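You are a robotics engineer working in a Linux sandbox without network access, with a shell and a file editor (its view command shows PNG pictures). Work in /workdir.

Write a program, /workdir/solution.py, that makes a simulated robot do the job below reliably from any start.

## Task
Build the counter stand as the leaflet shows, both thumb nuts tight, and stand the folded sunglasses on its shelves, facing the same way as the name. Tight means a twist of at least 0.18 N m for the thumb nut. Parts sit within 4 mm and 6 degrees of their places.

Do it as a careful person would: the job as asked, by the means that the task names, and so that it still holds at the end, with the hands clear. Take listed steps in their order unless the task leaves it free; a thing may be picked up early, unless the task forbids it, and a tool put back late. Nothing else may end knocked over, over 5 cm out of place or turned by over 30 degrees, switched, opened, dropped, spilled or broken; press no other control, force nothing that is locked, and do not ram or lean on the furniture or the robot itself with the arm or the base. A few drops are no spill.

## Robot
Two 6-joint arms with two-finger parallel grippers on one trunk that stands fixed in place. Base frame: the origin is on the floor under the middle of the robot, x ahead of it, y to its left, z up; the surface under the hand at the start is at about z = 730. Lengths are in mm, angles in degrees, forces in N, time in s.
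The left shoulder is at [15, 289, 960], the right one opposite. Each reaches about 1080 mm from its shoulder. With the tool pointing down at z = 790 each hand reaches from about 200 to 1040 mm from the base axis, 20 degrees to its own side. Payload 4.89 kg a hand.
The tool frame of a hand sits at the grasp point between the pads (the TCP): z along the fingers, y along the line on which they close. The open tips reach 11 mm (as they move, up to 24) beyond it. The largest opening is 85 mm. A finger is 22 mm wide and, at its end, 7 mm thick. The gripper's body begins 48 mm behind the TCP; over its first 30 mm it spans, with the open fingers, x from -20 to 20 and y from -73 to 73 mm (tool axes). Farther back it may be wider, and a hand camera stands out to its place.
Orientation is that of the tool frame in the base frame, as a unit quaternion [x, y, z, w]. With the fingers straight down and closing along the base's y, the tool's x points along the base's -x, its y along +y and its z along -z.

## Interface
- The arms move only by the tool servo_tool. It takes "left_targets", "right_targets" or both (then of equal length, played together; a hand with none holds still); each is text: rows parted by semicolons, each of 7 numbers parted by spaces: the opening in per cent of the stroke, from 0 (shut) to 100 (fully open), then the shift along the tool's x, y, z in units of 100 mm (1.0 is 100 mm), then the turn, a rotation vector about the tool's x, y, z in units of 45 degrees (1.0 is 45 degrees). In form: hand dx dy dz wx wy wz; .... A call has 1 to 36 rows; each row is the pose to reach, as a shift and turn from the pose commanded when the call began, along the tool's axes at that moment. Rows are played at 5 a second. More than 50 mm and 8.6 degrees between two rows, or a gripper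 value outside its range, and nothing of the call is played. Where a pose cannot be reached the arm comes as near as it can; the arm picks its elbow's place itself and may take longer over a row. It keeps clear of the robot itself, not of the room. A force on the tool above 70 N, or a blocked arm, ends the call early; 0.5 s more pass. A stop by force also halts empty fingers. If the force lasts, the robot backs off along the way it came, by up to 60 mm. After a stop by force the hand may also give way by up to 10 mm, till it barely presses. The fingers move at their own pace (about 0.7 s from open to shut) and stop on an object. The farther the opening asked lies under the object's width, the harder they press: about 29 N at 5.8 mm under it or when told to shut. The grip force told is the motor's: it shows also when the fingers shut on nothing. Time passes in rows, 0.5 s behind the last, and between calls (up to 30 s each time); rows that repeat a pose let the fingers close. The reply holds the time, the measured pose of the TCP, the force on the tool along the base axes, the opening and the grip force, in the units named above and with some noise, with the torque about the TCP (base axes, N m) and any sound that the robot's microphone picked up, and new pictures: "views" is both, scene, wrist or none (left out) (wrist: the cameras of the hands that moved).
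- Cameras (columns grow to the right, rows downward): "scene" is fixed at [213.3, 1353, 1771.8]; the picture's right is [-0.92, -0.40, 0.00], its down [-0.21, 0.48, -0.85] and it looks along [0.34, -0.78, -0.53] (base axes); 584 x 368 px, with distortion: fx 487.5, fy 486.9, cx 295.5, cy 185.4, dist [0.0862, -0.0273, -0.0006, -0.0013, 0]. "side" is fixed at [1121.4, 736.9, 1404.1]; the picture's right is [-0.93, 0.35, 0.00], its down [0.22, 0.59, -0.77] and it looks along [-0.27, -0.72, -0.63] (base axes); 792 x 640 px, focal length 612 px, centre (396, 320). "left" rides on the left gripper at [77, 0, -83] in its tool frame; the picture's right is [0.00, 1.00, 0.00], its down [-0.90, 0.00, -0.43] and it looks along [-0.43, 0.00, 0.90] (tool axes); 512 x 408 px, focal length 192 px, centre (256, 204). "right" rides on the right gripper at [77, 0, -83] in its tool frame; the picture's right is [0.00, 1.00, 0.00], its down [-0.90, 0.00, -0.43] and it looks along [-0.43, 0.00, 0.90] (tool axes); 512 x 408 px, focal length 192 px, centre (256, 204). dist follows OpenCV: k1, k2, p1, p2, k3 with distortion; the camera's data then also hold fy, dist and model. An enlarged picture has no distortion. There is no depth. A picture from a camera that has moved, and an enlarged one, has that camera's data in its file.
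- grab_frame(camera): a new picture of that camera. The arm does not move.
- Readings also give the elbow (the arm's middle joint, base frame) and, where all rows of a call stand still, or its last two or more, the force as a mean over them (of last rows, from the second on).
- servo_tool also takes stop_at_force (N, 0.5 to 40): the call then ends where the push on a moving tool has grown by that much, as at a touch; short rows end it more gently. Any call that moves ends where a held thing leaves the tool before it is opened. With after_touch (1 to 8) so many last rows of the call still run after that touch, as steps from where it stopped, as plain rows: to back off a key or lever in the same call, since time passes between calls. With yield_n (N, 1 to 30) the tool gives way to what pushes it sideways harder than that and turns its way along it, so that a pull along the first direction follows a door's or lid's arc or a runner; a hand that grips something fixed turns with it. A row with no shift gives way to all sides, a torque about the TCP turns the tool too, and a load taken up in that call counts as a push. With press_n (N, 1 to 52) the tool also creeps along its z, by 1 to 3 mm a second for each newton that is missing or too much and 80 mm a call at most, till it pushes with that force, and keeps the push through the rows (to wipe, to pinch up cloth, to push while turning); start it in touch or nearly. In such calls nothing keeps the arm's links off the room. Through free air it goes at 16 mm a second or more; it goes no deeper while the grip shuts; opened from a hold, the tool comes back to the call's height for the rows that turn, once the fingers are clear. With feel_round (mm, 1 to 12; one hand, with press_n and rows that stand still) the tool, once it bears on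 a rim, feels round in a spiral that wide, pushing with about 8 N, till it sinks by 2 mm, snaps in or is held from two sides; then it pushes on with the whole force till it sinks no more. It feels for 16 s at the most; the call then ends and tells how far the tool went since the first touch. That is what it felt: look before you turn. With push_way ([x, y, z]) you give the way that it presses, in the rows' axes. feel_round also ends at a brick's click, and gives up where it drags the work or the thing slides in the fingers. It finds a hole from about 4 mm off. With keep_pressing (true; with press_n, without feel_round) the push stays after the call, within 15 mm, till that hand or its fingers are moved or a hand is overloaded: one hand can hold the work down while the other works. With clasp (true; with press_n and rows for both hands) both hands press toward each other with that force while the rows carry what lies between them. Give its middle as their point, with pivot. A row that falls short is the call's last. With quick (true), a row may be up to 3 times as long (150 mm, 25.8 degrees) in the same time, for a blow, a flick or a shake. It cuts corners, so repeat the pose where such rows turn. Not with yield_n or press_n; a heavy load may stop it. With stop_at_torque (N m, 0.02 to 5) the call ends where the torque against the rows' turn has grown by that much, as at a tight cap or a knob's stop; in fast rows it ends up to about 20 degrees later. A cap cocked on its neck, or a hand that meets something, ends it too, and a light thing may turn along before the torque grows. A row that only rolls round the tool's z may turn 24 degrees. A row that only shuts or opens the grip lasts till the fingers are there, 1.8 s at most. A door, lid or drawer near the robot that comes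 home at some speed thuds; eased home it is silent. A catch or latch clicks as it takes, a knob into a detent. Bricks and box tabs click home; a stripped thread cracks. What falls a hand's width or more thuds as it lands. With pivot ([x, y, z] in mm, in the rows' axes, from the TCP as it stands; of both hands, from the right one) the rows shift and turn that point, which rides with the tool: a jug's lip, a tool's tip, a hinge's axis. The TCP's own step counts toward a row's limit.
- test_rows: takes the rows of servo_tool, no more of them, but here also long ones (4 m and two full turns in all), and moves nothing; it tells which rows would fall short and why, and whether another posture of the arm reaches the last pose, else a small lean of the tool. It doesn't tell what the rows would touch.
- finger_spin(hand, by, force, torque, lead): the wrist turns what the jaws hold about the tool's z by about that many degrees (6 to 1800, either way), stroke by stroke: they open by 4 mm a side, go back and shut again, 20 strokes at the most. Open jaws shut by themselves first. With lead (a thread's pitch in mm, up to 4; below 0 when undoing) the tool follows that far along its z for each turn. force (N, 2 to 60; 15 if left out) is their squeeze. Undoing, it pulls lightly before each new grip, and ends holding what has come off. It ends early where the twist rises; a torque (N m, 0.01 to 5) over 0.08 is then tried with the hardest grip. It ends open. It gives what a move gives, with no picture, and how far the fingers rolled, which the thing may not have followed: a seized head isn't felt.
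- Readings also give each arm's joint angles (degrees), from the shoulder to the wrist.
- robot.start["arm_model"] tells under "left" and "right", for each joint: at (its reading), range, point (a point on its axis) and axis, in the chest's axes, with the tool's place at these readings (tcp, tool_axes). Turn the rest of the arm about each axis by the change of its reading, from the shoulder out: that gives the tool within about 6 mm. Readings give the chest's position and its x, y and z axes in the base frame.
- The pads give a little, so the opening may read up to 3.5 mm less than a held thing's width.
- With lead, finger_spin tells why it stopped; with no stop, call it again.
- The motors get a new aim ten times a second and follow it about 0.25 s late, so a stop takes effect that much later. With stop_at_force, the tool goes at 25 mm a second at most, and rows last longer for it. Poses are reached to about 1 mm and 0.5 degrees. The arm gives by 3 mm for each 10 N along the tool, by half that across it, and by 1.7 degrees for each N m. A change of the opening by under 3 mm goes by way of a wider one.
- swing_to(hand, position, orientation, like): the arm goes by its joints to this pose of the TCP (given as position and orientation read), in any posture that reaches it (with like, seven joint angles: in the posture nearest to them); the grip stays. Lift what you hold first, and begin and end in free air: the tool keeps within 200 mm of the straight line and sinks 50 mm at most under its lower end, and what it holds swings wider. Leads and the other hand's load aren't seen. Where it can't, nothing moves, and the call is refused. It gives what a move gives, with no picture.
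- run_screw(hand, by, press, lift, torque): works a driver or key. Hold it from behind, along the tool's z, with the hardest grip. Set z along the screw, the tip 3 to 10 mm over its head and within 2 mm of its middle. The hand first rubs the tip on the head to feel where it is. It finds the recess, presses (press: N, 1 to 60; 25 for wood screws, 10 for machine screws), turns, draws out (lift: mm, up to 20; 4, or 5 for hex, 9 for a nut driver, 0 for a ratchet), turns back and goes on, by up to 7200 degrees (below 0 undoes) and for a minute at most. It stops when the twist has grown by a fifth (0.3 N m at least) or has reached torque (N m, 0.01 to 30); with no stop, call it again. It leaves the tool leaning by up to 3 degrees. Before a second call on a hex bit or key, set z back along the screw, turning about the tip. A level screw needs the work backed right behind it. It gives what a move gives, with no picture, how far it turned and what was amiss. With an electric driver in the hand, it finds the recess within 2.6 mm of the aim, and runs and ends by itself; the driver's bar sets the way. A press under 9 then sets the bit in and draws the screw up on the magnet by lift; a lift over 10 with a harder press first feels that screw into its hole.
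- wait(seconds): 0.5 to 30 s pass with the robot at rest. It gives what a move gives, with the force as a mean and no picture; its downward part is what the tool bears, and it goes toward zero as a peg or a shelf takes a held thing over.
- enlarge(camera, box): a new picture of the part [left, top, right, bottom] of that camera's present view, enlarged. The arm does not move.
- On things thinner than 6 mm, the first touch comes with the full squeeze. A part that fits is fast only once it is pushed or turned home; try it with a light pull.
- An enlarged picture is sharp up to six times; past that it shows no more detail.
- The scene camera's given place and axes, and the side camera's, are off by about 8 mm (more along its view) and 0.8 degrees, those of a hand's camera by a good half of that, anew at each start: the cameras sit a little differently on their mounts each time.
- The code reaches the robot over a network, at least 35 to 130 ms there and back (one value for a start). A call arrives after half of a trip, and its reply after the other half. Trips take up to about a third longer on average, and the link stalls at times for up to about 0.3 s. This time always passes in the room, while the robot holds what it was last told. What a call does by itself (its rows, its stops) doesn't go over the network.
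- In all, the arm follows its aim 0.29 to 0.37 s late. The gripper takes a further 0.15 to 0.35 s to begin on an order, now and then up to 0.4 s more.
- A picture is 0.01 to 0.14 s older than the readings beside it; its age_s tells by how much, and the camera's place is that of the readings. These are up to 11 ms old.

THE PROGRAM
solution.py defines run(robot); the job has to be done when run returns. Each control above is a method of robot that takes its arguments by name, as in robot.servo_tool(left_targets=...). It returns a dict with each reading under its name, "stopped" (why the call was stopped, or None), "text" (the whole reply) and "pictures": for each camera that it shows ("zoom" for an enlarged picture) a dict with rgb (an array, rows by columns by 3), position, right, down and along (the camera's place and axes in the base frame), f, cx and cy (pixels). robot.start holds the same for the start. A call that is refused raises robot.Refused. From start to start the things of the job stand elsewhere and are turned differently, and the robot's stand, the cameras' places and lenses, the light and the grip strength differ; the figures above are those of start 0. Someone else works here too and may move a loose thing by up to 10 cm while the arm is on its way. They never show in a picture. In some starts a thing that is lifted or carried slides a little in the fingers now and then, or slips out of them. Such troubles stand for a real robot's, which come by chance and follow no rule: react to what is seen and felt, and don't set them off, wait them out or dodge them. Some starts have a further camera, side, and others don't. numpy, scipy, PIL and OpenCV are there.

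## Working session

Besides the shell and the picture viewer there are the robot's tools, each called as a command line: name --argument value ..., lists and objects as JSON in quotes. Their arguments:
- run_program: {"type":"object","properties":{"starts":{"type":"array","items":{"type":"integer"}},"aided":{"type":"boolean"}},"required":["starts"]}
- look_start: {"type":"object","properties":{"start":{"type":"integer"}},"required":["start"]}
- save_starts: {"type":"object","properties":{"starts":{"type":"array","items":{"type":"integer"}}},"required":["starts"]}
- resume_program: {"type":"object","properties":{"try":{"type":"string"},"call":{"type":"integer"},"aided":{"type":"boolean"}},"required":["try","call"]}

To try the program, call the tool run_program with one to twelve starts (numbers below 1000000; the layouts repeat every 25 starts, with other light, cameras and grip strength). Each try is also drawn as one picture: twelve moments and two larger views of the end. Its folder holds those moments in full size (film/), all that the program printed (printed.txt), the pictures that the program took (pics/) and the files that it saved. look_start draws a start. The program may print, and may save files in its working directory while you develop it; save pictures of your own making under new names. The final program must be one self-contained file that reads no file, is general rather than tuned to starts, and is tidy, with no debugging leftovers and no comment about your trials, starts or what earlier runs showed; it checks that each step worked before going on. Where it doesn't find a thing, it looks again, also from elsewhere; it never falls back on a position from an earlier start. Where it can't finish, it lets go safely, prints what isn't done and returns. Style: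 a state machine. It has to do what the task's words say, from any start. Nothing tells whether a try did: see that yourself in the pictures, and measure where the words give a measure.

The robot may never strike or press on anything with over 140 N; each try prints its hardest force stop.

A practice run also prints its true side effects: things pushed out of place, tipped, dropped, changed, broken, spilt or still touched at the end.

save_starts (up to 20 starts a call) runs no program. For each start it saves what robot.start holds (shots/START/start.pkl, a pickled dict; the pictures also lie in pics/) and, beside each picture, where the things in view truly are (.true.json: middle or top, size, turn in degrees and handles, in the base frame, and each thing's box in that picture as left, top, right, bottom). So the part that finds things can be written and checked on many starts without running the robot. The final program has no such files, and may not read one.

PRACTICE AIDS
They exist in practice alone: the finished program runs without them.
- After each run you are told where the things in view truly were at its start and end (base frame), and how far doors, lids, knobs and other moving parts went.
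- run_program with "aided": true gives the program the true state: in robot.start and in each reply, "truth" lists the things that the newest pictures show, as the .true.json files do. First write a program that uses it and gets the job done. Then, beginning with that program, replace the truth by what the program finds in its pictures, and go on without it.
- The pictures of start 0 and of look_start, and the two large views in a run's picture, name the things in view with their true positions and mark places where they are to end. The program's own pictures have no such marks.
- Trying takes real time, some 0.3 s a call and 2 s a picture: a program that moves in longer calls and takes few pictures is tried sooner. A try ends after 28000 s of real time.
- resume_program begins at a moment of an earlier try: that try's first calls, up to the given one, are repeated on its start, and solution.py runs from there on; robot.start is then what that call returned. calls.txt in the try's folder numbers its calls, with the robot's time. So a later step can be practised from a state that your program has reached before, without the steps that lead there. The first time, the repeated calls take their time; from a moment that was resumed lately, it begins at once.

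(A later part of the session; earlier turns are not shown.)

```bash
cd /workdir && cat src/d_vision.py | sed -n 330,630p
```

```text
        probes = np.vstack([0 * doubt, 0.01 * np.eye(len(doubt))])
        weights = np.concatenate([match.weights * match.found for match in matches])
        for _ in range(4):
            shifts, *errors = np.split(values + probes, 1 + len(arms), 1)
            poses, errors = self.poses(shifts), dict(zip(arms, errors))
            misses = np.hstack([match.misses(poses, errors.get(match.picture.arm, match.picture.arm.errors))
                                for match in matches])
            slopes = (misses[1:] - misses[0]) * 100 * doubt[:, None]
            trust = 0.15 * weights / (1 + (misses[0] / reach) ** 2) ** 1.5
            values -= doubt * np.linalg.solve((slopes * trust) @ slopes.T + np.eye(len(doubt)),
                                              slopes @ (trust * misses[0]) + values / np.maximum(doubt, 1e-9))
        for arm, errors in zip(arms, values[6:].reshape(-1, 6)):
            arm.errors = errors
        return values[:6], misses[0, :count]

    def polish(self, pictures, boxes, shift, reaches=(2.5, 1.5, 1, 1), arms=()):
        """Draws the shape's edges onto those in the pictures."""
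        quality = 0.0
        for reach in reaches:
            pose = self.poses(shift)
            matches = list(filter(None, (self.matches(picture, pose, reach, boxes) for picture in pictures)))
            if matches:
                shift, misses = self.adjust(matches, shift, reach, arms)
                hits = (np.concatenate([match.found for match in matches]) > 0) & (np.abs(misses) < 2)
                quality = np.average(hits, weights=np.concatenate([match.weights for match in matches]))
        return Fit(self.poses(shift), quality)


@dataclass
class Fit:
    """A measured pose, the share of its edges that were found, how well it agrees and how much of it shows."""
    pose: np.ndarray
    quality: float = 0.0
    agreement: float = 0.0
    sight: float = 0.0

    @property
    def worth(self):
        return self.agreement * min(2 * self.sight, 1)

    @property
    def merit(self):
        """Like the worth, for the choice among fits to the same pictures."""
        return self.agreement * self.sight / (self.sight + 1)

    @property
    def plausible(self):
        return self.worth > 0.12


class Scene:
    """The table and the things on it, and the ways to find them in pictures."""

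    def __init__(self):
        self.table = TABLE_HEIGHT
        self.table_outline, self.table_front = None, 450.0
        self.things = []

    def named(self, name):
        return [thing for thing in self.things if thing.name == name]

    @property
    def foot(self):
        return self.named("foot")[0]

    def solids(self, *without):
        solids = [thing.pose @ thing.shape.solids for thing in self.things if thing not in without]
        return np.concatenate([np.zeros((0, 4, 4)), *solids])

    def ground(self, *without):
        """The table, the foot and the block, up to a little under their tops."""
        slabs = [thing.hull[0] for thing in self.things if thing.shape in (FOOT, BLOCK) and thing not in without]
        return along(Z, -3) @ np.array([box(3000, 3000, (0, self.table)), *slabs])

    def find_table(self, pictures):
        """Learns the table's colour in each camera, and its outline where the leaflet's easel leaves it in sight."""
        grid = np.stack(np.meshgrid(np.arange(400.0, 1500, 5), np.arange(-1100.0, 1100, 5), self.table), -1)[:, :, 0]
        middle = grid[(np.abs(grid - (850, -50, self.table)) < (200, 450, 1)).all(-1)]
        for arm in {picture.arm for picture in pictures}:
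            own = [(picture, picture.project(middle)) for picture in pictures if picture.arm is arm]
            tones = np.concatenate([sample(picture.tone, pixels[None])[0, picture.within(pixels)]
                                    for picture, pixels in own])
            arm.table_tone = np.median(tones - tones[:, 1:2], 0) + np.median(tones[:, 1])
        self.discover("easel", pictures)
        top = np.zeros(grid.shape[:2], np.uint8)
        for picture in pictures:
            pixels, clear = picture.project(grid), picture.depths(grown(self.solids(), 15)) > 5000
            top |= (sample(picture.tint("table") * clear, pixels) > 0.5) & picture.within(pixels)
        _, labels, sizes, _ = cv2.connectedComponentsWithStats(cv2.morphologyEx(top, cv2.MORPH_OPEN, np.ones((7, 7))))
        top = (labels > 0) & (sizes[labels, -1] > sizes[1:, -1].max() / 10)
        self.table_outline, self.table_front = cv2.convexHull(grid[top, :2].astype(np.float32)), grid[top, 0].min()

    def inland(self, point):
        """How far a point lies within the table's outline."""
        return cv2.pointPolygonTest(self.table_outline, (float(point[0]), float(point[1])), True)

    def table_mask(self, picture):
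        """Where a picture shows the table top, or things in front of it."""
        corners = np.insert(self.table_outline[:, 0], 2, self.table, 1)
        local = carry(inv(picture.camera), np.concatenate(np.linspace(corners, np.roll(corners, 1, 0), 20)))
        mask = np.zeros(picture.size[::-1], np.uint8)
        if (local[:, 2] > 15).sum() > 2:
            cv2.fillConvexPoly(mask, cv2.convexHull(picture.pixels(local[local[:, 2] > 15]).astype(np.int32)), 1)
        return cv2.erode(mask, np.ones((9, 9))) > 0

    def views(self, shape, pictures, *without):
        """The pictures made ready for a shape, allowing for all things but those named."""
        unlike = CONTRASTS.get(shape.colour, ()) + ("pit",)
        plain = [thing for thing in self.things if thing.shape.colour in unlike]
        rest = [thing for thing in self.things if thing not in plain]
        aloft = shape in (EASEL, PADS) or any(picture.arm.load in without for picture in pictures)
        views = []
        for picture in pictures:
            robot = picture.depths(picture.screens)
            clutter, backdrop = (picture.depths(self.solids(*without, *others)) for others in (plain, rest))
            bare = (clutter > 5000) & ((robot > 5000) | ("black" in unlike))
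            if not aloft:
                bare &= self.table_mask(picture) | (backdrop < 5000)
            views.append(View(picture, shape, np.minimum.reduce([robot, clutter, backdrop]), bare))
        return views

    def find(self, shape, pictures, *without, fallen=False):
        """The best place for a shape: upright on the table or, if it has fallen, lying or leaning anywhere."""
        if not fallen:
            return self.scan(self.views(shape, pictures, *without), without, frame(), [self.table])
        levels = [self.table] + [base.corners[:, 2].max() for base in self.named("foot") + self.named("block")]
        looks = {look: self.views(look, pictures, *without) for look in [shape] + [FLAT_MIRROR] * (shape is MIRROR)}
        lying, leaning = (max((self.scan(looks[look], without, rest, levels, tilt)
                               for look in looks for rest in look.rests), key=Fit.merit.fget) for tilt in (0, 20))
        return leaning if leaning.merit > lying.merit + 0.06 else lying

    def scan(self, views, without, rest, levels, tilt=0):
        """The best fit of the views' shape, lying as in `rest` on one of the levels, propped up by about `tilt`."""
        shape, rng = views[0].shape, np.random.default_rng(2)
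        middle = carry(rest, shape.middle[None])[0]
        rest, areas = frame(-middle) @ rest, np.sqrt([view.likely.sum() for view in views])
        counts = 3000 * len(levels) * areas / (areas.sum() + 1e-9)
        shifts = np.concatenate([view.proposals(rest, levels + middle[2], tilt, int(count) + 1, rng)
                                 for view, count in zip(views, counts)])
        free = np.array([1, 1, tilt > 0, tilt > 0, tilt > 0, 1])
        scatter = (3 + shape.radius / 25) * np.repeat([1, 80 / shape.radius], 3)
        anywhere, fits = Guess(shape, rest, frame(), np.full(6, 1e4)), [Fit(frame())]
        while len(shifts) and len(fits) < 3 and fits[-1].worth < 0.4:
            best = anywhere.search(views, shifts, scatter * free, self.ground(*without))
            guess = self.resting(shape, anywhere.poses(best), 5)
            fit = self.confirm(replace(guess, doubt=np.repeat(guess.doubt[[0, 5]], 3) * free), views, without)
            fits.append(fit if self.credible(shape, fit, without) else Fit(fit.pose))
            shifts = shifts[length(shifts[:, :3] - best[:3]) > 2 * shape.radius]
        return max(fits, key=Fit.merit.fget)

    def credible(self, shape, fit, without):
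        """Whether a shape so placed is borne by something, sinks into nothing and would look as it does."""
        room = clearance(fit.pose @ shape.solids, self.solids(*without), 5)
        borne = room < 4 or carry(fit.pose, shape.corners)[:, 2].min() < self.table + 5
        if shape is FLAT_MIRROR:
            buried = shape.share_inside(fit.pose[None], self.ground(*without))[0]
            return borne and room > -11 and buried < 0.2 and lies_flat(fit.pose)
        return borne and room > -4 and (shape is not MIRROR or fit.quality > 0.7)

    def resting(self, shape, pose, doubt):
        """The guess that a shape lies on the table near a pose."""
        pivot = frame(carry(pose, shape.middle[None])[0])
        return Guess(shape, pose, pivot, np.array([doubt, doubt, 0, 0, 0, min(60 * doubt / shape.radius, 20)]))

    def confirm(self, guess, views, without):
        views = [copy.copy(view) for view in views if view.agreement(guess.pose[None], 1)[1, 0] > 0]
        if not views:
            return Fit(guess.pose)
        for view in views:
            view.focus(guess.pose)
        pictures, boxes = [view.picture for view in views], self.solids(*without)
        fit = max((guess.polish(pictures, boxes, shift) for shift in (guess.search(views), np.zeros(6))),
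                  key=lambda fit: fit.quality)
        score, fit.sight = sum(view.agreement(fit.pose[None], 1)[:, 0] for view in views)
        fit.agreement = score / max(fit.sight, 0.05)
        return fit

    def measure(self, guess, pictures, *without):
        """The pose near a guess that the pictures show."""
        if guess.shape is MIRROR and lies_flat(guess.pose):
            guess = replace(guess, shape=FLAT_MIRROR)
        return self.confirm(guess, self.views(guess.shape, pictures, *without), without)

    def expected(self, thing, doubt):
        """The guess that a thing is still about where it was."""
        if not thing.carrier:
            return self.resting(thing.shape, thing.pose, doubt)
        shifts = (0.3, 1, 1) if thing.shape is MIRROR else [doubt] * 3
        return Guess(thing.shape, thing.pose, thing.pose @ along(Z, 14), np.array([*shifts, 1.5, 1.5, 2]))

    def riders(self, thing):
        return [other for other in self.things if other.carrier is thing]

    def relocate(self, thing, pictures, fallen=False):
        """Updates the poses of a thing and of its riders. Tells how plainly the pictures show it, if at all."""
        riders = self.riders(thing)
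        fit = self.measure(self.expected(thing, 3), pictures, thing)
        if fallen and thing.carrier:
            guess = Guess(thing.shape, thing.pose, thing.pose @ frame(thing.shape.middle), LODGED_DOUBT)
            lodged = self.measure(guess, pictures, thing)
            fit = lodged if lodged.worth > max(fit.worth + 0.06, 0.4) else fit
        if fallen or fit.worth < 0.4 and fit.sight > 0.3 and not thing.carrier:
            elsewhere = self.find(thing.shape, pictures, thing, *riders, fallen=fallen)
            lead = 0.12 if thing.carrier or not fallen else 0
            if elsewhere.worth > max(fit.worth + lead, FOUND) and elsewhere.merit > fit.merit:
                fit, thing.carrier, thing.rise, thing.unsure = elsewhere, None, Thing.rise, thing.name in MARKS
                if thing.shape is BLOCK:
                    fit.pose = min(fit.pose @ about(Z, [0, 180]), key=lambda pose: apart(pose, thing.pose)[1])
                if thing.shape is MIRROR:
                    fit.pose = min(fit.pose @ FLIPS["mirror"], key=lambda pose: pose[0, 2] - 2 * pose[2, 2])
                    thing.rise = 90
        if fit.plausible:
            for rider in riders:
                rider.pose = fit.pose @ inv(thing.pose) @ rider.pose
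            thing.pose = fit.pose
        return fit.plausible * fit.worth

    def lacking(self, name):
        wanted = max(1, sum(step.name == name for step in STEPS))
        return wanted - len(self.named(name))

    def discover(self, name, pictures, fallen=False):
        """Adds the things of a name that are still lacking, as far as the pictures show them."""
        for _ in range(self.lacking(name)):
            fit = self.find(SHAPES[name], pictures, fallen=fallen)
            if fit.worth > FOUND:
                self.things.append(Thing(name, fit.pose, unsure=name in MARKS))
                if name == "block":
                    self.unpack(self.things[-1], pictures)

    def spot_foot(self, picture):
        """The foot's pose, if a picture shows its four holes."""
        _, _, sizes, middles = cv2.connectedComponentsWithStats((picture.tint("pit") > 0.5).astype(np.uint8))
        eye, rays = place_of(picture.camera), picture.rays(middles)
        depths = (self.table + FOOT_HEIGHT - eye[2]) / rays[:, 2]
        areas = sizes[:, 4] * (depths / picture.focal) ** 2 / -rays[:, 2]
        compact = sizes[:, 4] > 0.3 * sizes[:, 2:4].max(1) ** 2
        holes = (eye + rays * depths[:, None])[(areas > 120) & (areas < 600) & compact]
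        for left, right in itertools.permutations(holes - FOOT_HEIGHT * Z, 2):
            x = unit(right - left)
            pose = frame_of_axes((left + right) / 2, x, np.cross(Z, x), Z) @ along(Y, -FOOT_HOLES[0, 1])
            if length(carry(pose, np.insert(FOOT_HOLES, 2, FOOT_HEIGHT, 1))[:, None] - holes).min(1).max() < 8:
                return pose
        return None

    def unpack(self, block, pictures):
        """Adds the parts that stand in the block, which also tell which way round it is."""
        options = []
        for pose in block.pose @ about(Z, [0, 180]):
            parts = stowed(block, pose)
            fits = [self.measure(self.expected(part, 1.5), pictures) for part in parts]
            options.append((sum(fit.worth for fit in fits), pose, parts, fits))
        _, block.pose, parts, fits = max(options, key=lambda option: option[0])
        self.things += [part for part, fit in zip(parts, fits) if fit.agreement > 0]

    def find_pads(self, picture):
        """Finds a hand's own pads in its picture, as landmarks for the fit of its camera's error."""
        picture.screens = picture.screens[:0]
        guess = Guess(PADS, picture.tool, picture.tool, np.repeat([6, 0.6], 3))
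        fit = self.measure(guess, [picture])
        if fit.quality > 0.7:
            match = guess.matches(picture, fit.pose, 1, picture.screens)
            picture.arm.landmarks = [replace(match, weights=8 * match.weights, on_hand=True)]

    def calibrate(self, pictures):
        """Fits the errors of the arms, and the foot's pose, to pictures of the foot."""
        spotted = {picture: pose for picture in pictures if (pose := self.spot_foot(picture)) is not None}
        if not spotted:
            return False
        poses = np.array(list(spotted.values()))
        pose = poses[length(place_of(poses)[:, None] - place_of(poses)).sum(1).argmin()]
        others = self.named("foot")
        boxes, arms = self.solids(*others), list(dict.fromkeys(picture.arm for picture in pictures))
        guess = Guess(FOOT, pose, pose, np.array([10, 10, 3, 0.05, 0.05, 3]))
        singles = {picture: self.measure(self.resting(FOOT, own, 3), [picture], *others)
                   for picture, own in spotted.items()}
        matches = [guess.matches(picture, fit.pose, 3, boxes) for picture, fit in singles.items()]
        shift = guess.adjust(list(filter(None, matches)), np.zeros(6), 12, arms)[0]
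        fit = guess.polish(pictures, boxes, shift, (6, 4, 3, 2, 1.5, 1, 1), arms)
        self.things = [thing for thing in self.things if thing not in others] + [Thing("foot", fit.pose)]
        return fit.quality > 0.5

    def markings(self, thing, pose, pictures):
        """How far the pictures show the marks of a thing where this pose has them (below zero: they are missing)."""
        signs = []
        for picture, mark in itertools.product(pictures, MARKS[thing.name]):
            points, eye = carry(pose, np.array([mark.points, mark.points + mark.aside])), place_of(picture.camera)
            if unit(points.mean((0, 1, 2)) - eye) @ pose[:3, :3] @ mark.inward > 0.35:
                pixels, screens = picture.project(points), np.concatenate([picture.screens, self.solids(thing)])
                seen = (picture.within(pixels) & ~hidden(eye, points, screens)).all((0, 1))
                if seen.mean() > 0.4:
                    on, beside = sample(picture.tone, pixels)[..., 1].mean(1)
                    signs.append(np.median(np.abs(on - beside)[seen]) / mark.contrast)
        return np.clip(np.array(signs) - 1, -1, 1).sum()
```

run_program --starts '[460,500,501,502,503,504,505,506,507,508,509,510]' --aided true

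```text
start 460: the program ran to its end; ended at 992 s after 585 calls; force stops 0; side effects: none; picture: runs/036_start460/film.png
truly, at the start (base frame, mm): concrete foot middle [811.0, -24.0, 748.0], turned -81.0 degrees; short maple post middle [756.0, 318.0, 787.0], turned -72.0 degrees; small shelf middle [981.0, -71.0, 740.0], turned 106.0 degrees; sample sunglasses middle [669.0, 80.0, 752.0], turned -77.0 degrees; long maple post middle [785.0, 232.0, 814.0], turned -72.0 degrees; small shelf middle [881.0, -360.0, 740.0], turned 148.0 degrees; sample sunglasses middle [653.0, -101.0, 751.0], turned -75.0 degrees; grooved upright middle [828.0, 341.0, 825.0], turned -72.0 degrees; grooved upright middle [856.0, 256.0, 825.0], turned 108.0 degrees; mirror panel middle [916.0, 323.0, 801.0], turned -72.0 degrees; name board middle [1038.0, -386.0, 746.0], turned -107.0 degrees; thumb nut middle [704.0, -343.0, 738.0], turned 154.0 degrees; thumb nut middle [755.0, -263.0, 738.0], turned -9.0 degrees; white sample sunglasses right temple middle [668.0, -101.0, 756.0], turned to 87.6 degrees (shut 88.0, open 0.0); white sample sunglasses left temple middle [661.0, -95.0, 756.0], turned to 88.0 degrees (shut 88.0, open 0.0); orange sample sunglasses left temple middle [676.0, 85.0, 757.0], turned to 88.0 degrees (shut 88.0, open 0.0)
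truly, at the end (base frame, mm): concrete foot middle [811.0, -24.0, 748.0], turned -81.0 degrees; short maple post middle [791.0, 62.0, 789.0], turned -81.0 degrees; small shelf middle [794.0, -116.0, 873.0], turned -82.0 degrees; sample sunglasses middle [747.0, 55.0, 835.0], turned -83.0 degrees; long maple post middle [816.0, -113.0, 816.0], turned -81.0 degrees; small shelf middle [770.0, 58.0, 818.0], turned -82.0 degrees; sample sunglasses middle [773.0, -120.0, 889.0], turned -81.0 degrees; grooved upright middle [849.0, 44.0, 827.0], turned -82.0 degrees; grooved upright middle [867.0, -78.0, 827.0], turned 99.0 degrees; mirror panel middle [858.0, -18.0, 831.0], turned -82.0 degrees; name board middle [858.0, -17.0, 920.0], turned -82.0 degrees; thumb nut middle [790.0, 61.0, 836.0], turned -151.0 degrees; thumb nut middle [814.0, -113.0, 891.0], turned 29.0 degrees
truly, parts that move: white sample sunglasses right temple turns from 88 (shut) to 0 (open) degrees: 87.6 at the start, 87.6 to 88 on the way, 87.6 at the end; white sample sunglasses left temple turns from 88 (shut) to 0 (open) degrees: 88 at the start, 88 to 88 on the way, 88 at the end; orange sample sunglasses left temple turns from 88 (shut) to 0 (open) degrees: 88 at the start, 88 to 88 on the way, 88 at the end; orange sample sunglasses right temple turns from 88 (shut) to 0 (open) degrees: 87.6 at the start, 87.6 to 87.6 on the way, 87.6 at the end
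                                                                                                                                                                                                                                                                                                                                                                                                                                                                                                                                                                                                                                                                                                                                                                                                                                                                                                                                                                                                                                                                                                                                                                                                                                                                                                                                                                                                                                                                                                                                                                                                                                                                                                                                                                                                                                                                                                                                                                                                                                                                                                                                                                                                                                                                                                                                                                                                                                                                                                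                                                                   
t=992 done 12/12 rss 215 cpu 53

start 500: the program ran to its end; ended at 1068 s after 586 calls; force stops 0; side effects: none; picture: runs/036_start500/film.png
truly, at the start (base frame, mm): concrete foot middle [832.0, -104.0, 748.0], turned 71.0 degrees; short maple post middle [733.0, 236.0, 787.0], turned -86.0 degrees; small shelf middle [760.0, -460.0, 740.0], turned 105.0 degrees; sample sunglasses middle [639.0, -13.0, 752.0], turned -98.0 degrees; long maple post middle [740.0, 146.0, 814.0], turned -86.0 degrees; small shelf middle [949.0, -441.0, 740.0], turned -92.0 degrees; sample sunglasses middle [677.0, -167.0, 751.0], turned -90.0 degrees; grooved upright middle [808.0, 241.0, 825.0], turned -86.0 degrees; grooved upright middle [815.0, 152.0, 825.0], turned 94.0 degrees; mirror panel middle [890.0, 202.0, 801.0], turned -86.0 degrees; name board middle [1116.0, -389.0, 746.0], turned -117.0 degrees; thumb nut middle [637.0, -238.0, 738.0], turned -61.0 degrees; thumb nut middle [654.0, -422.0, 738.0], turned -154.0 degrees; orange sample sunglasses left temple middle [648.0, -11.0, 757.0], turned to 88.0 degrees (shut 88.0, open 0.0); orange sample sunglasses right temple middle [652.0, -19.0, 757.0], turned to 87.6 degrees (shut 88.0, open 0.0); drilled block middle [808.0, 196.0, 743.0], turned -86.0 degrees
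truly, at the end (base frame, mm): concrete foot middle [832.0, -104.0, 748.0], turned 71.0 degrees; short maple post middle [810.0, -189.0, 789.0], turned 161.0 degrees; small shelf middle [831.0, -196.0, 818.0], turned 71.0 degrees; sample sunglasses middle [851.0, -202.0, 835.0], turned 72.0 degrees; long maple post middle [868.0, -23.0, 816.0], turned -19.0 degrees; small shelf middle [889.0, -30.0, 873.0], turned 71.0 degrees; sample sunglasses middle [908.0, -38.0, 889.0], turned 72.0 degrees; grooved upright middle [807.0, -30.0, 827.0], turned -109.0 degrees; grooved upright middle [767.0, -147.0, 827.0], turned 71.0 degrees; mirror panel middle [786.0, -89.0, 831.0], turned -109.0 degrees; name board middle [787.0, -89.0, 920.0], turned 71.0 degrees; thumb nut middle [870.0, -23.0, 891.0], turned -46.0 degrees; thumb nut middle [812.0, -190.0, 836.0], turned -123.0 degrees
truly, parts that move: orange sample sunglasses left temple turns from 88 (shut) to 0 (open) degrees: 88 at the start, 88 to 88 on the way, 88 at the end; orange sample sunglasses right temple turns from 88 (shut) to 0 (open) degrees: 87.6 at the start, 87.6 to 88 on the way, 87.6 at the end; white sample sunglasses right temple turns from 88 (shut) to 0 (open) degrees: 87.6 at the start, 87.6 to 88 on the way, 87.6 at the end; white sample sunglasses left temple turns from 88 (shut) to 0 (open) degrees: 88 at the start, 88 to 88 on the way, 88 at the end
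                                                                                                                                                                                                                                                                                                                                                                                                                                                                                                                                                                                                                                                                                                                                                                                                                                                                                                                                                                                                                                                                                                                                                                                                                                                                                                                                                                                                                                                                                                                                                                                                                                                                                                                                                                                                                                                                                                                                                                                                                                                                                                                                                                                                                                                                                                                                                                                                                                                                                                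                                                                  
t=1068 done 12/12 rss 207 cpu 51

start 501: the program ran to its end; ended at 1090 s after 633 calls; force stops 0; side effects: none; picture: runs/036_start501/film.png
truly, at the start (base frame, mm): concrete foot middle [877.0, -65.0, 748.0], turned 96.0 degrees; short maple post middle [796.0, 369.0, 787.0], turned -79.0 degrees; small shelf middle [752.0, -398.0, 740.0], turned -131.0 degrees; sample sunglasses middle [643.0, 37.0, 752.0], turned -86.0 degrees; long maple post middle [813.0, 281.0, 814.0], turned -79.0 degrees; small shelf middle [946.0, -379.0, 740.0], turned 67.0 degrees; sample sunglasses middle [686.0, -95.0, 751.0], turned -87.0 degrees; grooved upright middle [870.0, 383.0, 825.0], turned -79.0 degrees; grooved upright middle [886.0, 295.0, 825.0], turned 101.0 degrees; mirror panel middle [955.0, 353.0, 801.0], turned -79.0 degrees; name board middle [1092.0, -254.0, 746.0], turned -130.0 degrees; thumb nut middle [750.0, 61.0, 738.0], turned -53.0 degrees; thumb nut middle [703.0, -214.0, 738.0], turned -103.0 degrees; white sample sunglasses right temple middle [700.0, -99.0, 756.0], turned to 87.6 degrees (shut 88.0, open 0.0); white sample sunglasses left temple middle [694.0, -91.0, 756.0], turned to 88.0 degrees (shut 88.0, open 0.0); orange sample sunglasses left temple middle [652.0, 42.0, 757.0], turned to 88.0 degrees (shut 88.0, open 0.0)
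truly, at the end (base frame, mm): concrete foot middle [877.0, -65.0, 748.0], turned 96.0 degrees; short maple post middle [894.0, -152.0, 789.0], turned 6.0 degrees; small shelf middle [915.0, -149.0, 818.0], turned 96.0 degrees; sample sunglasses middle [936.0, -147.0, 835.0], turned 98.0 degrees; long maple post middle [875.0, 23.0, 816.0], turned -174.0 degrees; small shelf middle [897.0, 26.0, 873.0], turned 97.0 degrees; sample sunglasses middle [918.0, 28.0, 889.0], turned 98.0 degrees; grooved upright middle [822.0, -8.0, 827.0], turned -85.0 degrees; grooved upright middle [836.0, -132.0, 827.0], turned 96.0 degrees; mirror panel middle [829.0, -71.0, 831.0], turned -84.0 degrees; name board middle [830.0, -70.0, 920.0], turned 96.0 degrees; thumb nut middle [877.0, 23.0, 891.0], turned -177.0 degrees; thumb nut middle [895.0, -152.0, 836.0], turned -175.0 degrees
truly, parts that move: white sample sunglasses right temple turns from 88 (shut) to 0 (open) degrees: 87.6 at the start, 87.6 to 88 on the way, 87.6 at the end; white sample sunglasses left temple turns from 88 (shut) to 0 (open) degrees: 88 at the start, 88 to 88 on the way, 88 at the end; orange sample sunglasses left temple turns from 88 (shut) to 0 (open) degrees: 88 at the start, 88 to 88 on the way, 88 at the end; orange sample sunglasses right temple turns from 88 (shut) to 0 (open) degrees: 87.6 at the start, 87.6 to 88 on the way, 87.6 at the end
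                                                                                                                                                                                                                                                                                                                                                                                                                                                                                                                                                                                                                                                                                                                                                                                                                                                                                                                                                                                                                                                                                                                                                                                                                                                                                                                                                                                                                                                                                                                                                                                                                                                                                                                                                                                                                                                                                                                                                                                                                                                                                                                                                                                                                                                                                                                                                                                                                                
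t=1090 done 12/12 rss 238 cpu 65
468 mount: the nut slipped out of the hand
468 recover nut
473 search nut
581 tighten: the nut is not on its post
581 recover nut

start 502: the program ran to its end; ended at 1092 s after 588 calls; force stops 0; side effects: none; picture: runs/036_start502/film.png
truly, at the start (base frame, mm): concrete foot middle [830.0, -75.0, 748.0], turned 107.0 degrees; short maple post middle [677.0, 256.0, 787.0], turned -66.0 degrees; small shelf middle [757.0, -516.0, 740.0], turned -43.0 degrees; sample sunglasses middle [631.0, -69.0, 752.0], turned -88.0 degrees; long maple post middle [713.0, 173.0, 814.0], turned -66.0 degrees; small shelf middle [897.0, -380.0, 740.0], turned -89.0 degrees; sample sunglasses middle [669.0, -244.0, 751.0], turned -84.0 degrees; grooved upright middle [746.0, 286.0, 825.0], turned -66.0 degrees; grooved upright middle [782.0, 203.0, 825.0], turned 114.0 degrees; mirror panel middle [836.0, 276.0, 801.0], turned -66.0 degrees; name board middle [1067.0, -334.0, 746.0], turned -157.0 degrees; thumb nut middle [816.0, -345.0, 738.0], turned 69.0 degrees; thumb nut middle [729.0, -334.0, 738.0], turned 173.0 degrees; drilled block middle [761.0, 243.0, 743.0], turned -66.0 degrees; orange sample sunglasses left temple middle [639.0, -65.0, 757.0], turned to 88.0 degrees (shut 88.0, open 0.0); orange sample sunglasses right temple middle [645.0, -72.0, 757.0], turned to 87.6 degrees (shut 88.0, open 0.0)
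truly, at the end (base frame, mm): concrete foot middle [830.0, -75.0, 748.0], turned 107.0 degrees; short maple post middle [862.0, -157.0, 789.0], turned -163.0 degrees; small shelf middle [882.0, -151.0, 818.0], turned 107.0 degrees; sample sunglasses middle [902.0, -146.0, 835.0], turned 108.0 degrees; long maple post middle [812.0, 11.0, 816.0], turned 107.0 degrees; small shelf middle [833.0, 18.0, 873.0], turned 106.0 degrees; sample sunglasses middle [852.0, 22.0, 889.0], turned 107.0 degrees; grooved upright middle [802.0, -148.0, 827.0], turned 107.0 degrees; grooved upright middle [766.0, -30.0, 827.0], turned -73.0 degrees; mirror panel middle [784.0, -90.0, 831.0], turned -73.0 degrees; name board middle [783.0, -89.0, 920.0], turned 107.0 degrees; thumb nut middle [814.0, 12.0, 891.0], turned -178.0 degrees; thumb nut middle [863.0, -157.0, 836.0], turned 128.0 degrees
truly, parts that move: orange sample sunglasses left temple turns from 88 (shut) to 0 (open) degrees: 88 at the start, 88 to 88 on the way, 88 at the end; orange sample sunglasses right temple turns from 88 (shut) to 0 (open) degrees: 87.6 at the start, 87.6 to 88 on the way, 87.6 at the end; white sample sunglasses left temple turns from 88 (shut) to 0 (open) degrees: 88 at the start, 88 to 88 on the way, 88 at the end; white sample sunglasses right temple turns from 88 (shut) to 0 (open) degrees: 87.6 at the start, 87.6 to 87.9 on the way, 87.6 at the end
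                                                                                                                                                                                                                                                                                                                                                                                                                                                                                                                                                                                                                                                                                                                                                                                                                                                                                                                                                                                                                                                                                                                                                                                                                                                                                                                                                                                                                                                                                                                                                                                                                                                                                                                                                                                                                                                                                                                                                                                                                                                                                                                                                                                                                                                                                                                                                                                                                                                                                  
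t=1092 done 12/12 rss 250 cpu 67
288 mount: the shelf slipped out of the hand
288 recover shelf
293 search shelf

start 503: the program ran to its end; ended at 1105 s after 626 calls; force stops 0; side effects: none; picture: runs/036_start503/film.png
truly, at the start (base frame, mm): concrete foot middle [852.0, -107.0, 748.0], turned -90.0 degrees; short maple post middle [779.0, 290.0, 787.0], turned -95.0 degrees; small shelf middle [761.0, -425.0, 740.0], turned -175.0 degrees; sample sunglasses middle [703.0, -25.0, 752.0], turned -104.0 degrees; long maple post middle [770.0, 200.0, 814.0], turned -95.0 degrees; small shelf middle [1024.0, -129.0, 740.0], turned 39.0 degrees; sample sunglasses middle [665.0, -204.0, 751.0], turned -121.0 degrees; grooved upright middle [853.0, 283.0, 825.0], turned -95.0 degrees; grooved upright middle [845.0, 193.0, 825.0], turned 85.0 degrees; mirror panel middle [927.0, 231.0, 801.0], turned -95.0 degrees; name board middle [1049.0, -285.0, 746.0], turned 4.0 degrees; thumb nut middle [745.0, -242.0, 738.0], turned 127.0 degrees; thumb nut middle [841.0, -333.0, 738.0], turned -108.0 degrees; white sample sunglasses right temple middle [675.0, -214.0, 756.0], turned to 87.6 degrees (shut 88.0, open 0.0); white sample sunglasses left temple middle [674.0, -205.0, 756.0], turned to 88.0 degrees (shut 88.0, open 0.0); orange sample sunglasses left temple middle [713.0, -24.0, 757.0], turned to 88.0 degrees (shut 88.0, open 0.0)
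truly, at the end (base frame, mm): concrete foot middle [852.0, -107.0, 748.0], turned -90.0 degrees; short maple post middle [845.0, -19.0, 789.0], turned -180.0 degrees; small shelf middle [823.0, -19.0, 818.0], turned -89.0 degrees; sample sunglasses middle [801.0, -20.0, 835.0], turned -89.0 degrees; long maple post middle [845.0, -195.0, 816.0], turned -90.0 degrees; small shelf middle [823.0, -195.0, 873.0], turned -90.0 degrees; sample sunglasses middle [804.0, -197.0, 889.0], turned -89.0 degrees; grooved upright middle [900.0, -44.0, 827.0], turned -90.0 degrees; grooved upright middle [901.0, -169.0, 827.0], turned 90.0 degrees; mirror panel middle [900.0, -107.0, 831.0], turned -90.0 degrees; name board middle [901.0, -107.0, 920.0], turned -90.0 degrees; thumb nut middle [843.0, -195.0, 891.0], turned 104.0 degrees; thumb nut middle [843.0, -19.0, 836.0], turned -162.0 degrees
truly, parts that move: white sample sunglasses right temple turns from 88 (shut) to 0 (open) degrees: 87.6 at the start, 87.6 to 88 on the way, 87.6 at the end; white sample sunglasses left temple turns from 88 (shut) to 0 (open) degrees: 88 at the start, 88 to 88 on the way, 88 at the end; orange sample sunglasses left temple turns from 88 (shut) to 0 (open) degrees: 88 at the start, 88 to 88 on the way, 88 at the end; orange sample sunglasses right temple turns from 88 (shut) to 0 (open) degrees: 87.6 at the start, 87.6 to 88 on the way, 87.6 at the end
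                                                                                                                                                                                                                                                                                                                                                                                                                                                                                                                                                                                                                                                                                                                                                                                                                                                                                                                                                                                                                                                                                                                                                                                                                                                                                                                                                                                                                                                                                                                                                                                                                                                                                                                                                                                                                                                                                                                                                                                                                                                                                                                                                                                                                                                                                                                                                                                                                                                                                                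                                                                  
t=1104 done 12/12 rss 218 cpu 59

start 504: the program ran to its end; ended at 1444 s after 779 calls; force stops 0; side effects: none; picture: runs/036_start504/film.png
truly, at the start (base frame, mm): concrete foot middle [882.0, -177.0, 748.0], turned -2.0 degrees; short maple post middle [767.0, 251.0, 787.0], turned -98.0 degrees; small shelf middle [783.0, -370.0, 740.0], turned -82.0 degrees; sample sunglasses middle [631.0, -112.0, 752.0], turned -88.0 degrees; long maple post middle [754.0, 162.0, 814.0], turned -98.0 degrees; small shelf middle [944.0, -425.0, 740.0], turned -109.0 degrees; sample sunglasses middle [683.0, -198.0, 751.0], turned -89.0 degrees; grooved upright middle [841.0, 241.0, 825.0], turned -98.0 degrees; grooved upright middle [829.0, 151.0, 825.0], turned 82.0 degrees; mirror panel middle [913.0, 185.0, 801.0], turned -98.0 degrees; name board middle [1100.0, -356.0, 746.0], turned 126.0 degrees; thumb nut middle [707.0, -498.0, 738.0], turned -26.0 degrees; thumb nut middle [663.0, -327.0, 738.0], turned -103.0 degrees; drilled block middle [832.0, 196.0, 743.0], turned -98.0 degrees; white sample sunglasses right temple middle [698.0, -202.0, 756.0], turned to 87.6 degrees (shut 88.0, open 0.0); white sample sunglasses left temple middle [692.0, -194.0, 756.0], turned to 88.0 degrees (shut 88.0, open 0.0)
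truly, at the end (base frame, mm): concrete foot middle [882.0, -177.0, 748.0], turned -2.0 degrees; short maple post middle [794.0, -181.0, 789.0], turned 178.0 degrees; small shelf middle [793.0, -203.0, 818.0], turned -2.0 degrees; sample sunglasses middle [792.0, -223.0, 835.0], turned -2.0 degrees; long maple post middle [970.0, -188.0, 816.0], turned -92.0 degrees; small shelf middle [969.0, -210.0, 873.0], turned -3.0 degrees; sample sunglasses middle [968.0, -231.0, 889.0], turned -1.0 degrees; grooved upright middle [822.0, -127.0, 827.0], turned -2.0 degrees; grooved upright middle [946.0, -131.0, 827.0], turned 178.0 degrees; mirror panel middle [885.0, -130.0, 831.0], turned -2.0 degrees; name board middle [883.0, -129.0, 920.0], turned -2.0 degrees; thumb nut middle [794.0, -182.0, 836.0], turned -29.0 degrees; thumb nut middle [970.0, -190.0, 891.0], turned 98.0 degrees
truly, parts that move: white sample sunglasses right temple turns from 88 (shut) to 0 (open) degrees: 87.6 at the start, 87.6 to 87.9 on the way, 87.6 at the end; white sample sunglasses left temple turns from 88 (shut) to 0 (open) degrees: 88 at the start, 88 to 88 on the way, 88 at the end; orange sample sunglasses right temple turns from 88 (shut) to 0 (open) degrees: 87.6 at the start, 87.6 to 88 on the way, 87.6 at the end; orange sample sunglasses left temple turns from 88 (shut) to 0 (open) degrees: 88 at the start, 88 to 88 on the way, 88 at the end
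                                                                                                                                                                                                                                                                                                                                                                                                                                                                                                                                                                                                                                                                                                                                                                                                                                                                                                                                                                                                                                                                                                                                                                                                                                                                                                                                                                                                                                                                                                                                                                                                                                                                                                                                                                                                                                                                                                                                                                                                                                                                                                                                                                                                                                                             
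t=1444 done 12/12 rss 256 cpu 99
133 mount heard: thud, thud
133 mount: the short post slipped out of the hand
133 recover short post
138 search short post
402 mount: the nut slipped out of the hand
402 recover nut
408 search nut
482 mount heard: thud
482 mount: the nut slipped out of the hand
482 recover nut
487 search nut

start 505: the program ran to its end; ended at 1112 s after 629 calls; force stops 0; side effects: none; picture: runs/036_start505/film.png
truly, at the start (base frame, mm): concrete foot middle [851.0, -104.0, 748.0], turned -91.0 degrees; short maple post middle [755.0, 228.0, 787.0], turned -88.0 degrees; small shelf middle [775.0, -359.0, 740.0], turned -8.0 degrees; sample sunglasses middle [637.0, -70.0, 752.0], turned -77.0 degrees; long maple post middle [759.0, 138.0, 814.0], turned -88.0 degrees; small shelf middle [1060.0, -248.0, 740.0], turned -176.0 degrees; sample sunglasses middle [660.0, -223.0, 751.0], turned -114.0 degrees; grooved upright middle [830.0, 232.0, 825.0], turned -88.0 degrees; grooved upright middle [834.0, 142.0, 825.0], turned 92.0 degrees; mirror panel middle [910.0, 190.0, 801.0], turned -88.0 degrees; name board middle [1041.0, -467.0, 746.0], turned -68.0 degrees; thumb nut middle [651.0, -468.0, 738.0], turned 11.0 degrees; thumb nut middle [746.0, -159.0, 738.0], turned 174.0 degrees; white sample sunglasses right temple middle [671.0, -233.0, 756.0], turned to 87.6 degrees (shut 88.0, open 0.0); white sample sunglasses left temple middle [670.0, -223.0, 756.0], turned to 88.0 degrees (shut 88.0, open 0.0); orange sample sunglasses right temple middle [651.0, -70.0, 757.0], turned to 87.6 degrees (shut 88.0, open 0.0)
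truly, at the end (base frame, mm): concrete foot middle [851.0, -104.0, 748.0], turned -91.0 degrees; short maple post middle [846.0, -16.0, 789.0], turned -91.0 degrees; small shelf middle [825.0, -15.0, 818.0], turned -91.0 degrees; sample sunglasses middle [803.0, -15.0, 835.0], turned -90.0 degrees; long maple post middle [842.0, -191.0, 816.0], turned 179.0 degrees; small shelf middle [820.0, -191.0, 873.0], turned -91.0 degrees; sample sunglasses middle [800.0, -190.0, 889.0], turned -91.0 degrees; grooved upright middle [900.0, -43.0, 827.0], turned -92.0 degrees; grooved upright middle [898.0, -167.0, 827.0], turned 89.0 degrees; mirror panel middle [899.0, -105.0, 831.0], turned -91.0 degrees; name board middle [899.0, -105.0, 920.0], turned -91.0 degrees; thumb nut middle [845.0, -16.0, 836.0], turned 42.0 degrees; thumb nut middle [840.0, -191.0, 891.0], turned 173.0 degrees
truly, parts that move: white sample sunglasses right temple turns from 88 (shut) to 0 (open) degrees: 87.6 at the start, 87.6 to 88 on the way, 87.6 at the end; white sample sunglasses left temple turns from 88 (shut) to 0 (open) degrees: 88 at the start, 88 to 88 on the way, 88 at the end; orange sample sunglasses right temple turns from 88 (shut) to 0 (open) degrees: 87.6 at the start, 87.6 to 88 on the way, 87.6 at the end; orange sample sunglasses left temple turns from 88 (shut) to 0 (open) degrees: 88 at the start, 88 to 88 on the way, 88 at the end
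                                                                                                                                                                                                                                                                                                                                                                                                                                                                                                                                                                                                                                                                                                                                                                                                                                                                                                                                                                                                                                                                                                                                                                                                                                                                                                                                                                                                                                                                                                                                                                                                                                                                                                                                                                                                                                                                                                                                                                                                                                                                                                                                                                                                                                                                                                                                                                                                                                                                                                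                                                                  
t=1112 done 12/12 rss 217 cpu 57

start 506: the program ran to its end; ended at 1000 s after 596 calls; force stops 0; side effects: none; picture: runs/036_start506/film.png
truly, at the start (base frame, mm): concrete foot middle [882.0, -125.0, 748.0], turned -100.0 degrees; short maple post middle [677.0, 276.0, 787.0], turned -93.0 degrees; small shelf middle [774.0, -444.0, 740.0], turned -76.0 degrees; sample sunglasses middle [724.0, 43.0, 752.0], turned -61.0 degrees; long maple post middle [673.0, 186.0, 814.0], turned -93.0 degrees; small shelf middle [897.0, -429.0, 740.0], turned -94.0 degrees; sample sunglasses middle [731.0, -262.0, 751.0], turned -97.0 degrees; grooved upright middle [752.0, 273.0, 825.0], turned -93.0 degrees; grooved upright middle [748.0, 183.0, 825.0], turned 87.0 degrees; mirror panel middle [828.0, 224.0, 801.0], turned -93.0 degrees; name board middle [1038.0, -437.0, 746.0], turned -9.0 degrees; thumb nut middle [733.0, -147.0, 738.0], turned -175.0 degrees; thumb nut middle [642.0, -173.0, 738.0], turned 157.0 degrees; white sample sunglasses left temple middle [741.0, -259.0, 756.0], turned to 88.0 degrees (shut 88.0, open 0.0); white sample sunglasses right temple middle [745.0, -268.0, 756.0], turned to 87.6 degrees (shut 88.0, open 0.0); drilled block middle [747.0, 228.0, 743.0], turned -93.0 degrees
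truly, at the end (base frame, mm): concrete foot middle [882.0, -125.0, 748.0], turned -100.0 degrees; short maple post middle [890.0, -37.0, 789.0], turned -10.0 degrees; small shelf middle [837.0, -206.0, 873.0], turned -100.0 degrees; sample sunglasses middle [848.0, -29.0, 835.0], turned -99.0 degrees; long maple post middle [859.0, -210.0, 816.0], turned -100.0 degrees; small shelf middle [868.0, -33.0, 818.0], turned -100.0 degrees; sample sunglasses middle [817.0, -202.0, 889.0], turned -99.0 degrees; grooved upright middle [939.0, -71.0, 827.0], turned -100.0 degrees; grooved upright middle [919.0, -194.0, 827.0], turned 79.0 degrees; mirror panel middle [929.0, -132.0, 831.0], turned -99.0 degrees; name board middle [929.0, -132.0, 920.0], turned -99.0 degrees; thumb nut middle [858.0, -210.0, 891.0], turned -56.0 degrees; thumb nut middle [889.0, -36.0, 836.0], turned 120.0 degrees
truly, parts that move: white sample sunglasses left temple turns from 88 (shut) to 0 (open) degrees: 88 at the start, 88 to 88 on the way, 88 at the end; white sample sunglasses right temple turns from 88 (shut) to 0 (open) degrees: 87.6 at the start, 87.6 to 88 on the way, 87.6 at the end; orange sample sunglasses right temple turns from 88 (shut) to 0 (open) degrees: 87.6 at the start, 87.6 to 87.9 on the way, 87.6 at the end; orange sample sunglasses left temple turns from 88 (shut) to 0 (open) degrees: 88 at the start, 88 to 88 on the way, 88 at the end
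                                                                                                                                                                                                                                                                                                                                                                                                                                                                                                                                                                                                                                                                                                                                                                                                                                                                                                                                                                                                                                                                                                                                                                                                                                                                                                                                                                                                                                                                                                                                                                                                                                                                                                                                                                                                                                                                                                                                                                                                                                                                                                                                                                                                                                                                                                                                                                                                                                                                                           
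t=1000 done 12/12 rss 212 cpu 53
252 take: the shelf is no longer between the fingers
252 recover shelf

start 507: the program ran to its end; ended at 1094 s after 638 calls; force stops 0; side effects: none; picture: runs/036_start507/film.png
truly, at the start (base frame, mm): concrete foot middle [839.0, -2.0, 748.0], turned -94.0 degrees; short maple post middle [807.0, 344.0, 787.0], turned -76.0 degrees; small shelf middle [739.0, -355.0, 740.0], turned 112.0 degrees; sample sunglasses middle [703.0, 115.0, 752.0], turned -110.0 degrees; long maple post middle [828.0, 257.0, 814.0], turned -76.0 degrees; small shelf middle [932.0, -380.0, 740.0], turned -76.0 degrees; sample sunglasses middle [663.0, -91.0, 751.0], turned -70.0 degrees; grooved upright middle [880.0, 362.0, 825.0], turned -76.0 degrees; grooved upright middle [901.0, 275.0, 825.0], turned 104.0 degrees; mirror panel middle [966.0, 337.0, 801.0], turned -76.0 degrees; name board middle [1065.0, -163.0, 746.0], turned 73.0 degrees; thumb nut middle [793.0, -212.0, 738.0], turned -115.0 degrees; thumb nut middle [740.0, -482.0, 738.0], turned -160.0 degrees; white sample sunglasses right temple middle [678.0, -90.0, 756.0], turned to 87.6 degrees (shut 88.0, open 0.0); white sample sunglasses left temple middle [670.0, -85.0, 756.0], turned to 88.0 degrees (shut 88.0, open 0.0)
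truly, at the end (base frame, mm): concrete foot middle [839.0, -2.0, 748.0], turned -94.0 degrees; short maple post middle [838.0, 86.0, 789.0], turned -94.0 degrees; small shelf middle [804.0, -88.0, 873.0], turned -94.0 degrees; sample sunglasses middle [796.0, 91.0, 835.0], turned -93.0 degrees; long maple post middle [826.0, -89.0, 816.0], turned -94.0 degrees; small shelf middle [816.0, 88.0, 818.0], turned -94.0 degrees; sample sunglasses middle [784.0, -86.0, 889.0], turned -93.0 degrees; grooved upright middle [891.0, 57.0, 827.0], turned -94.0 degrees; grooved upright middle [883.0, -67.0, 827.0], turned 87.0 degrees; mirror panel middle [886.0, -5.0, 831.0], turned -94.0 degrees; name board middle [887.0, -6.0, 920.0], turned -93.0 degrees; thumb nut middle [824.0, -89.0, 891.0], turned -118.0 degrees; thumb nut middle [836.0, 86.0, 836.0], turned -82.0 degrees
truly, parts that move: white sample sunglasses right temple turns from 88 (shut) to 0 (open) degrees: 87.6 at the start, 87.6 to 88 on the way, 87.6 at the end; white sample sunglasses left temple turns from 88 (shut) to 0 (open) degrees: 88 at the start, 88 to 88 on the way, 88 at the end; orange sample sunglasses right temple turns from 88 (shut) to 0 (open) degrees: 87.6 at the start, 87.6 to 88 on the way, 87.6 at the end; orange sample sunglasses left temple turns from 88 (shut) to 0 (open) degrees: 88 at the start, 88 to 88 on the way, 88 at the end
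                                                                                                                                                                                                                                                                                                                                                                                                                                                                                                                                                                                                                                                                                                                                                                                                                                                                                                                                                                                                                                                                                                                                                                                                                                                                                                                                                                                                                                                                                                                                                                                                                                                                                                                                                                                                                                                                                                                                                                                                                                                                                                                                                                                                                                                                                                                                                                                                                                                                                                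                                                                  
t=1094 done 12/12 rss 215 cpu 56

start 508: the program ran to its end; ended at 1054 s after 605 calls; force stops 0; side effects: none; picture: runs/036_start508/film.png
truly, at the start (base frame, mm): concrete foot middle [848.0, -50.0, 748.0], turned -90.0 degrees; short maple post middle [738.0, 279.0, 787.0], turned -95.0 degrees; small shelf middle [778.0, -412.0, 740.0], turned 69.0 degrees; sample sunglasses middle [706.0, 23.0, 752.0], turned -79.0 degrees; long maple post middle [730.0, 189.0, 814.0], turned -95.0 degrees; small shelf middle [944.0, -342.0, 740.0], turned 66.0 degrees; sample sunglasses middle [649.0, -166.0, 751.0], turned -110.0 degrees; grooved upright middle [812.0, 273.0, 825.0], turned -95.0 degrees; grooved upright middle [805.0, 183.0, 825.0], turned 85.0 degrees; mirror panel middle [887.0, 221.0, 801.0], turned -95.0 degrees; name board middle [1031.0, -134.0, 746.0], turned 23.0 degrees; thumb nut middle [741.0, -92.0, 738.0], turned 70.0 degrees; thumb nut middle [731.0, -259.0, 738.0], turned 134.0 degrees; white sample sunglasses right temple middle [661.0, -174.0, 756.0], turned to 87.6 degrees (shut 88.0, open 0.0); white sample sunglasses left temple middle [659.0, -165.0, 756.0], turned to 88.0 degrees (shut 88.0, open 0.0); drilled block middle [806.0, 228.0, 743.0], turned -95.0 degrees
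truly, at the end (base frame, mm): concrete foot middle [848.0, -50.0, 748.0], turned -90.0 degrees; short maple post middle [841.0, 38.0, 789.0], turned -90.0 degrees; small shelf middle [820.0, 38.0, 818.0], turned -90.0 degrees; sample sunglasses middle [800.0, 38.0, 835.0], turned -89.0 degrees; long maple post middle [840.0, -138.0, 816.0], turned 0.0 degrees; small shelf middle [818.0, -138.0, 873.0], turned -90.0 degrees; sample sunglasses middle [797.0, -138.0, 889.0], turned -89.0 degrees; grooved upright middle [896.0, 12.0, 827.0], turned -90.0 degrees; grooved upright middle [896.0, -112.0, 827.0], turned 90.0 degrees; mirror panel middle [895.0, -49.0, 831.0], turned -90.0 degrees; name board middle [895.0, -49.0, 920.0], turned -90.0 degrees; thumb nut middle [838.0, -138.0, 891.0], turned 65.0 degrees; thumb nut middle [840.0, 38.0, 836.0], turned -148.0 degrees
truly, parts that move: white sample sunglasses right temple turns from 88 (shut) to 0 (open) degrees: 87.6 at the start, 87.6 to 88 on the way, 87.6 at the end; white sample sunglasses left temple turns from 88 (shut) to 0 (open) degrees: 88 at the start, 88 to 88 on the way, 88 at the end; orange sample sunglasses right temple turns from 88 (shut) to 0 (open) degrees: 87.6 at the start, 87.6 to 87.9 on the way, 87.6 at the end; orange sample sunglasses left temple turns from 88 (shut) to 0 (open) degrees: 88 at the start, 88 to 88 on the way, 88 at the end
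                                                                                                                                                                                                                                                                                                                                                                                                                                                                                                                                                                                                                                                                                                                                                                                                                                                                                                                                                                                                                                                                                                                                                                                                                                                                                                                                                                                                                                                                                                                                                                                                                                                                                                                                                                                                                                                                                                                                                                                                                                                                                                                                                                                                                                                                                                                                                                                                                                                                                                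                                                                  
t=1054 done 12/12 rss 212 cpu 54

start 509: the program ran to its end; ended at 1118 s after 637 calls; force stops 0; side effects: none; picture: runs/036_start509/film.png
truly, at the start (base frame, mm): concrete foot middle [852.0, -65.0, 748.0], turned 91.0 degrees; short maple post middle [767.0, 265.0, 787.0], turned -75.0 degrees; small shelf middle [873.0, -409.0, 740.0], turned -37.0 degrees; sample sunglasses middle [710.0, 33.0, 752.0], turned -83.0 degrees; long maple post middle [790.0, 178.0, 814.0], turned -75.0 degrees; small shelf middle [1023.0, -221.0, 740.0], turned 174.0 degrees; sample sunglasses middle [686.0, -263.0, 751.0], turned -87.0 degrees; grooved upright middle [840.0, 285.0, 825.0], turned -75.0 degrees; grooved upright middle [863.0, 198.0, 825.0], turned 105.0 degrees; mirror panel middle [927.0, 261.0, 801.0], turned -75.0 degrees; name board middle [1049.0, -80.0, 746.0], turned -92.0 degrees; thumb nut middle [652.0, -428.0, 738.0], turned -132.0 degrees; thumb nut middle [744.0, -205.0, 738.0], turned 153.0 degrees; orange sample sunglasses left temple middle [718.0, 38.0, 757.0], turned to 88.0 degrees (shut 88.0, open 0.0); orange sample sunglasses right temple middle [725.0, 31.0, 757.0], turned to 87.6 degrees (shut 88.0, open 0.0); drilled block middle [848.0, 240.0, 743.0], turned -75.0 degrees
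truly, at the end (base frame, mm): concrete foot middle [852.0, -65.0, 748.0], turned 91.0 degrees; short maple post middle [859.0, -153.0, 789.0], turned -89.0 degrees; small shelf middle [881.0, -153.0, 818.0], turned 91.0 degrees; sample sunglasses middle [902.0, -154.0, 835.0], turned 92.0 degrees; long maple post middle [858.0, 23.0, 816.0], turned -179.0 degrees; small shelf middle [881.0, 23.0, 873.0], turned 90.0 degrees; sample sunglasses middle [904.0, 21.0, 889.0], turned 91.0 degrees; grooved upright middle [803.0, -4.0, 827.0], turned -89.0 degrees; grooved upright middle [804.0, -127.0, 827.0], turned 91.0 degrees; mirror panel middle [804.0, -66.0, 831.0], turned -89.0 degrees; name board middle [804.0, -65.0, 920.0], turned 90.0 degrees; thumb nut middle [861.0, -153.0, 836.0], turned -101.0 degrees; thumb nut middle [860.0, 22.0, 891.0], turned -52.0 degrees
truly, parts that move: orange sample sunglasses left temple turns from 88 (shut) to 0 (open) degrees: 88 at the start, 88 to 88 on the way, 88 at the end; orange sample sunglasses right temple turns from 88 (shut) to 0 (open) degrees: 87.6 at the start, 87.6 to 88 on the way, 87.6 at the end; white sample sunglasses left temple turns from 88 (shut) to 0 (open) degrees: 88 at the start, 88 to 88 on the way, 88 at the end; white sample sunglasses right temple turns from 88 (shut) to 0 (open) degrees: 87.6 at the start, 87.6 to 88 on the way, 87.6 at the end
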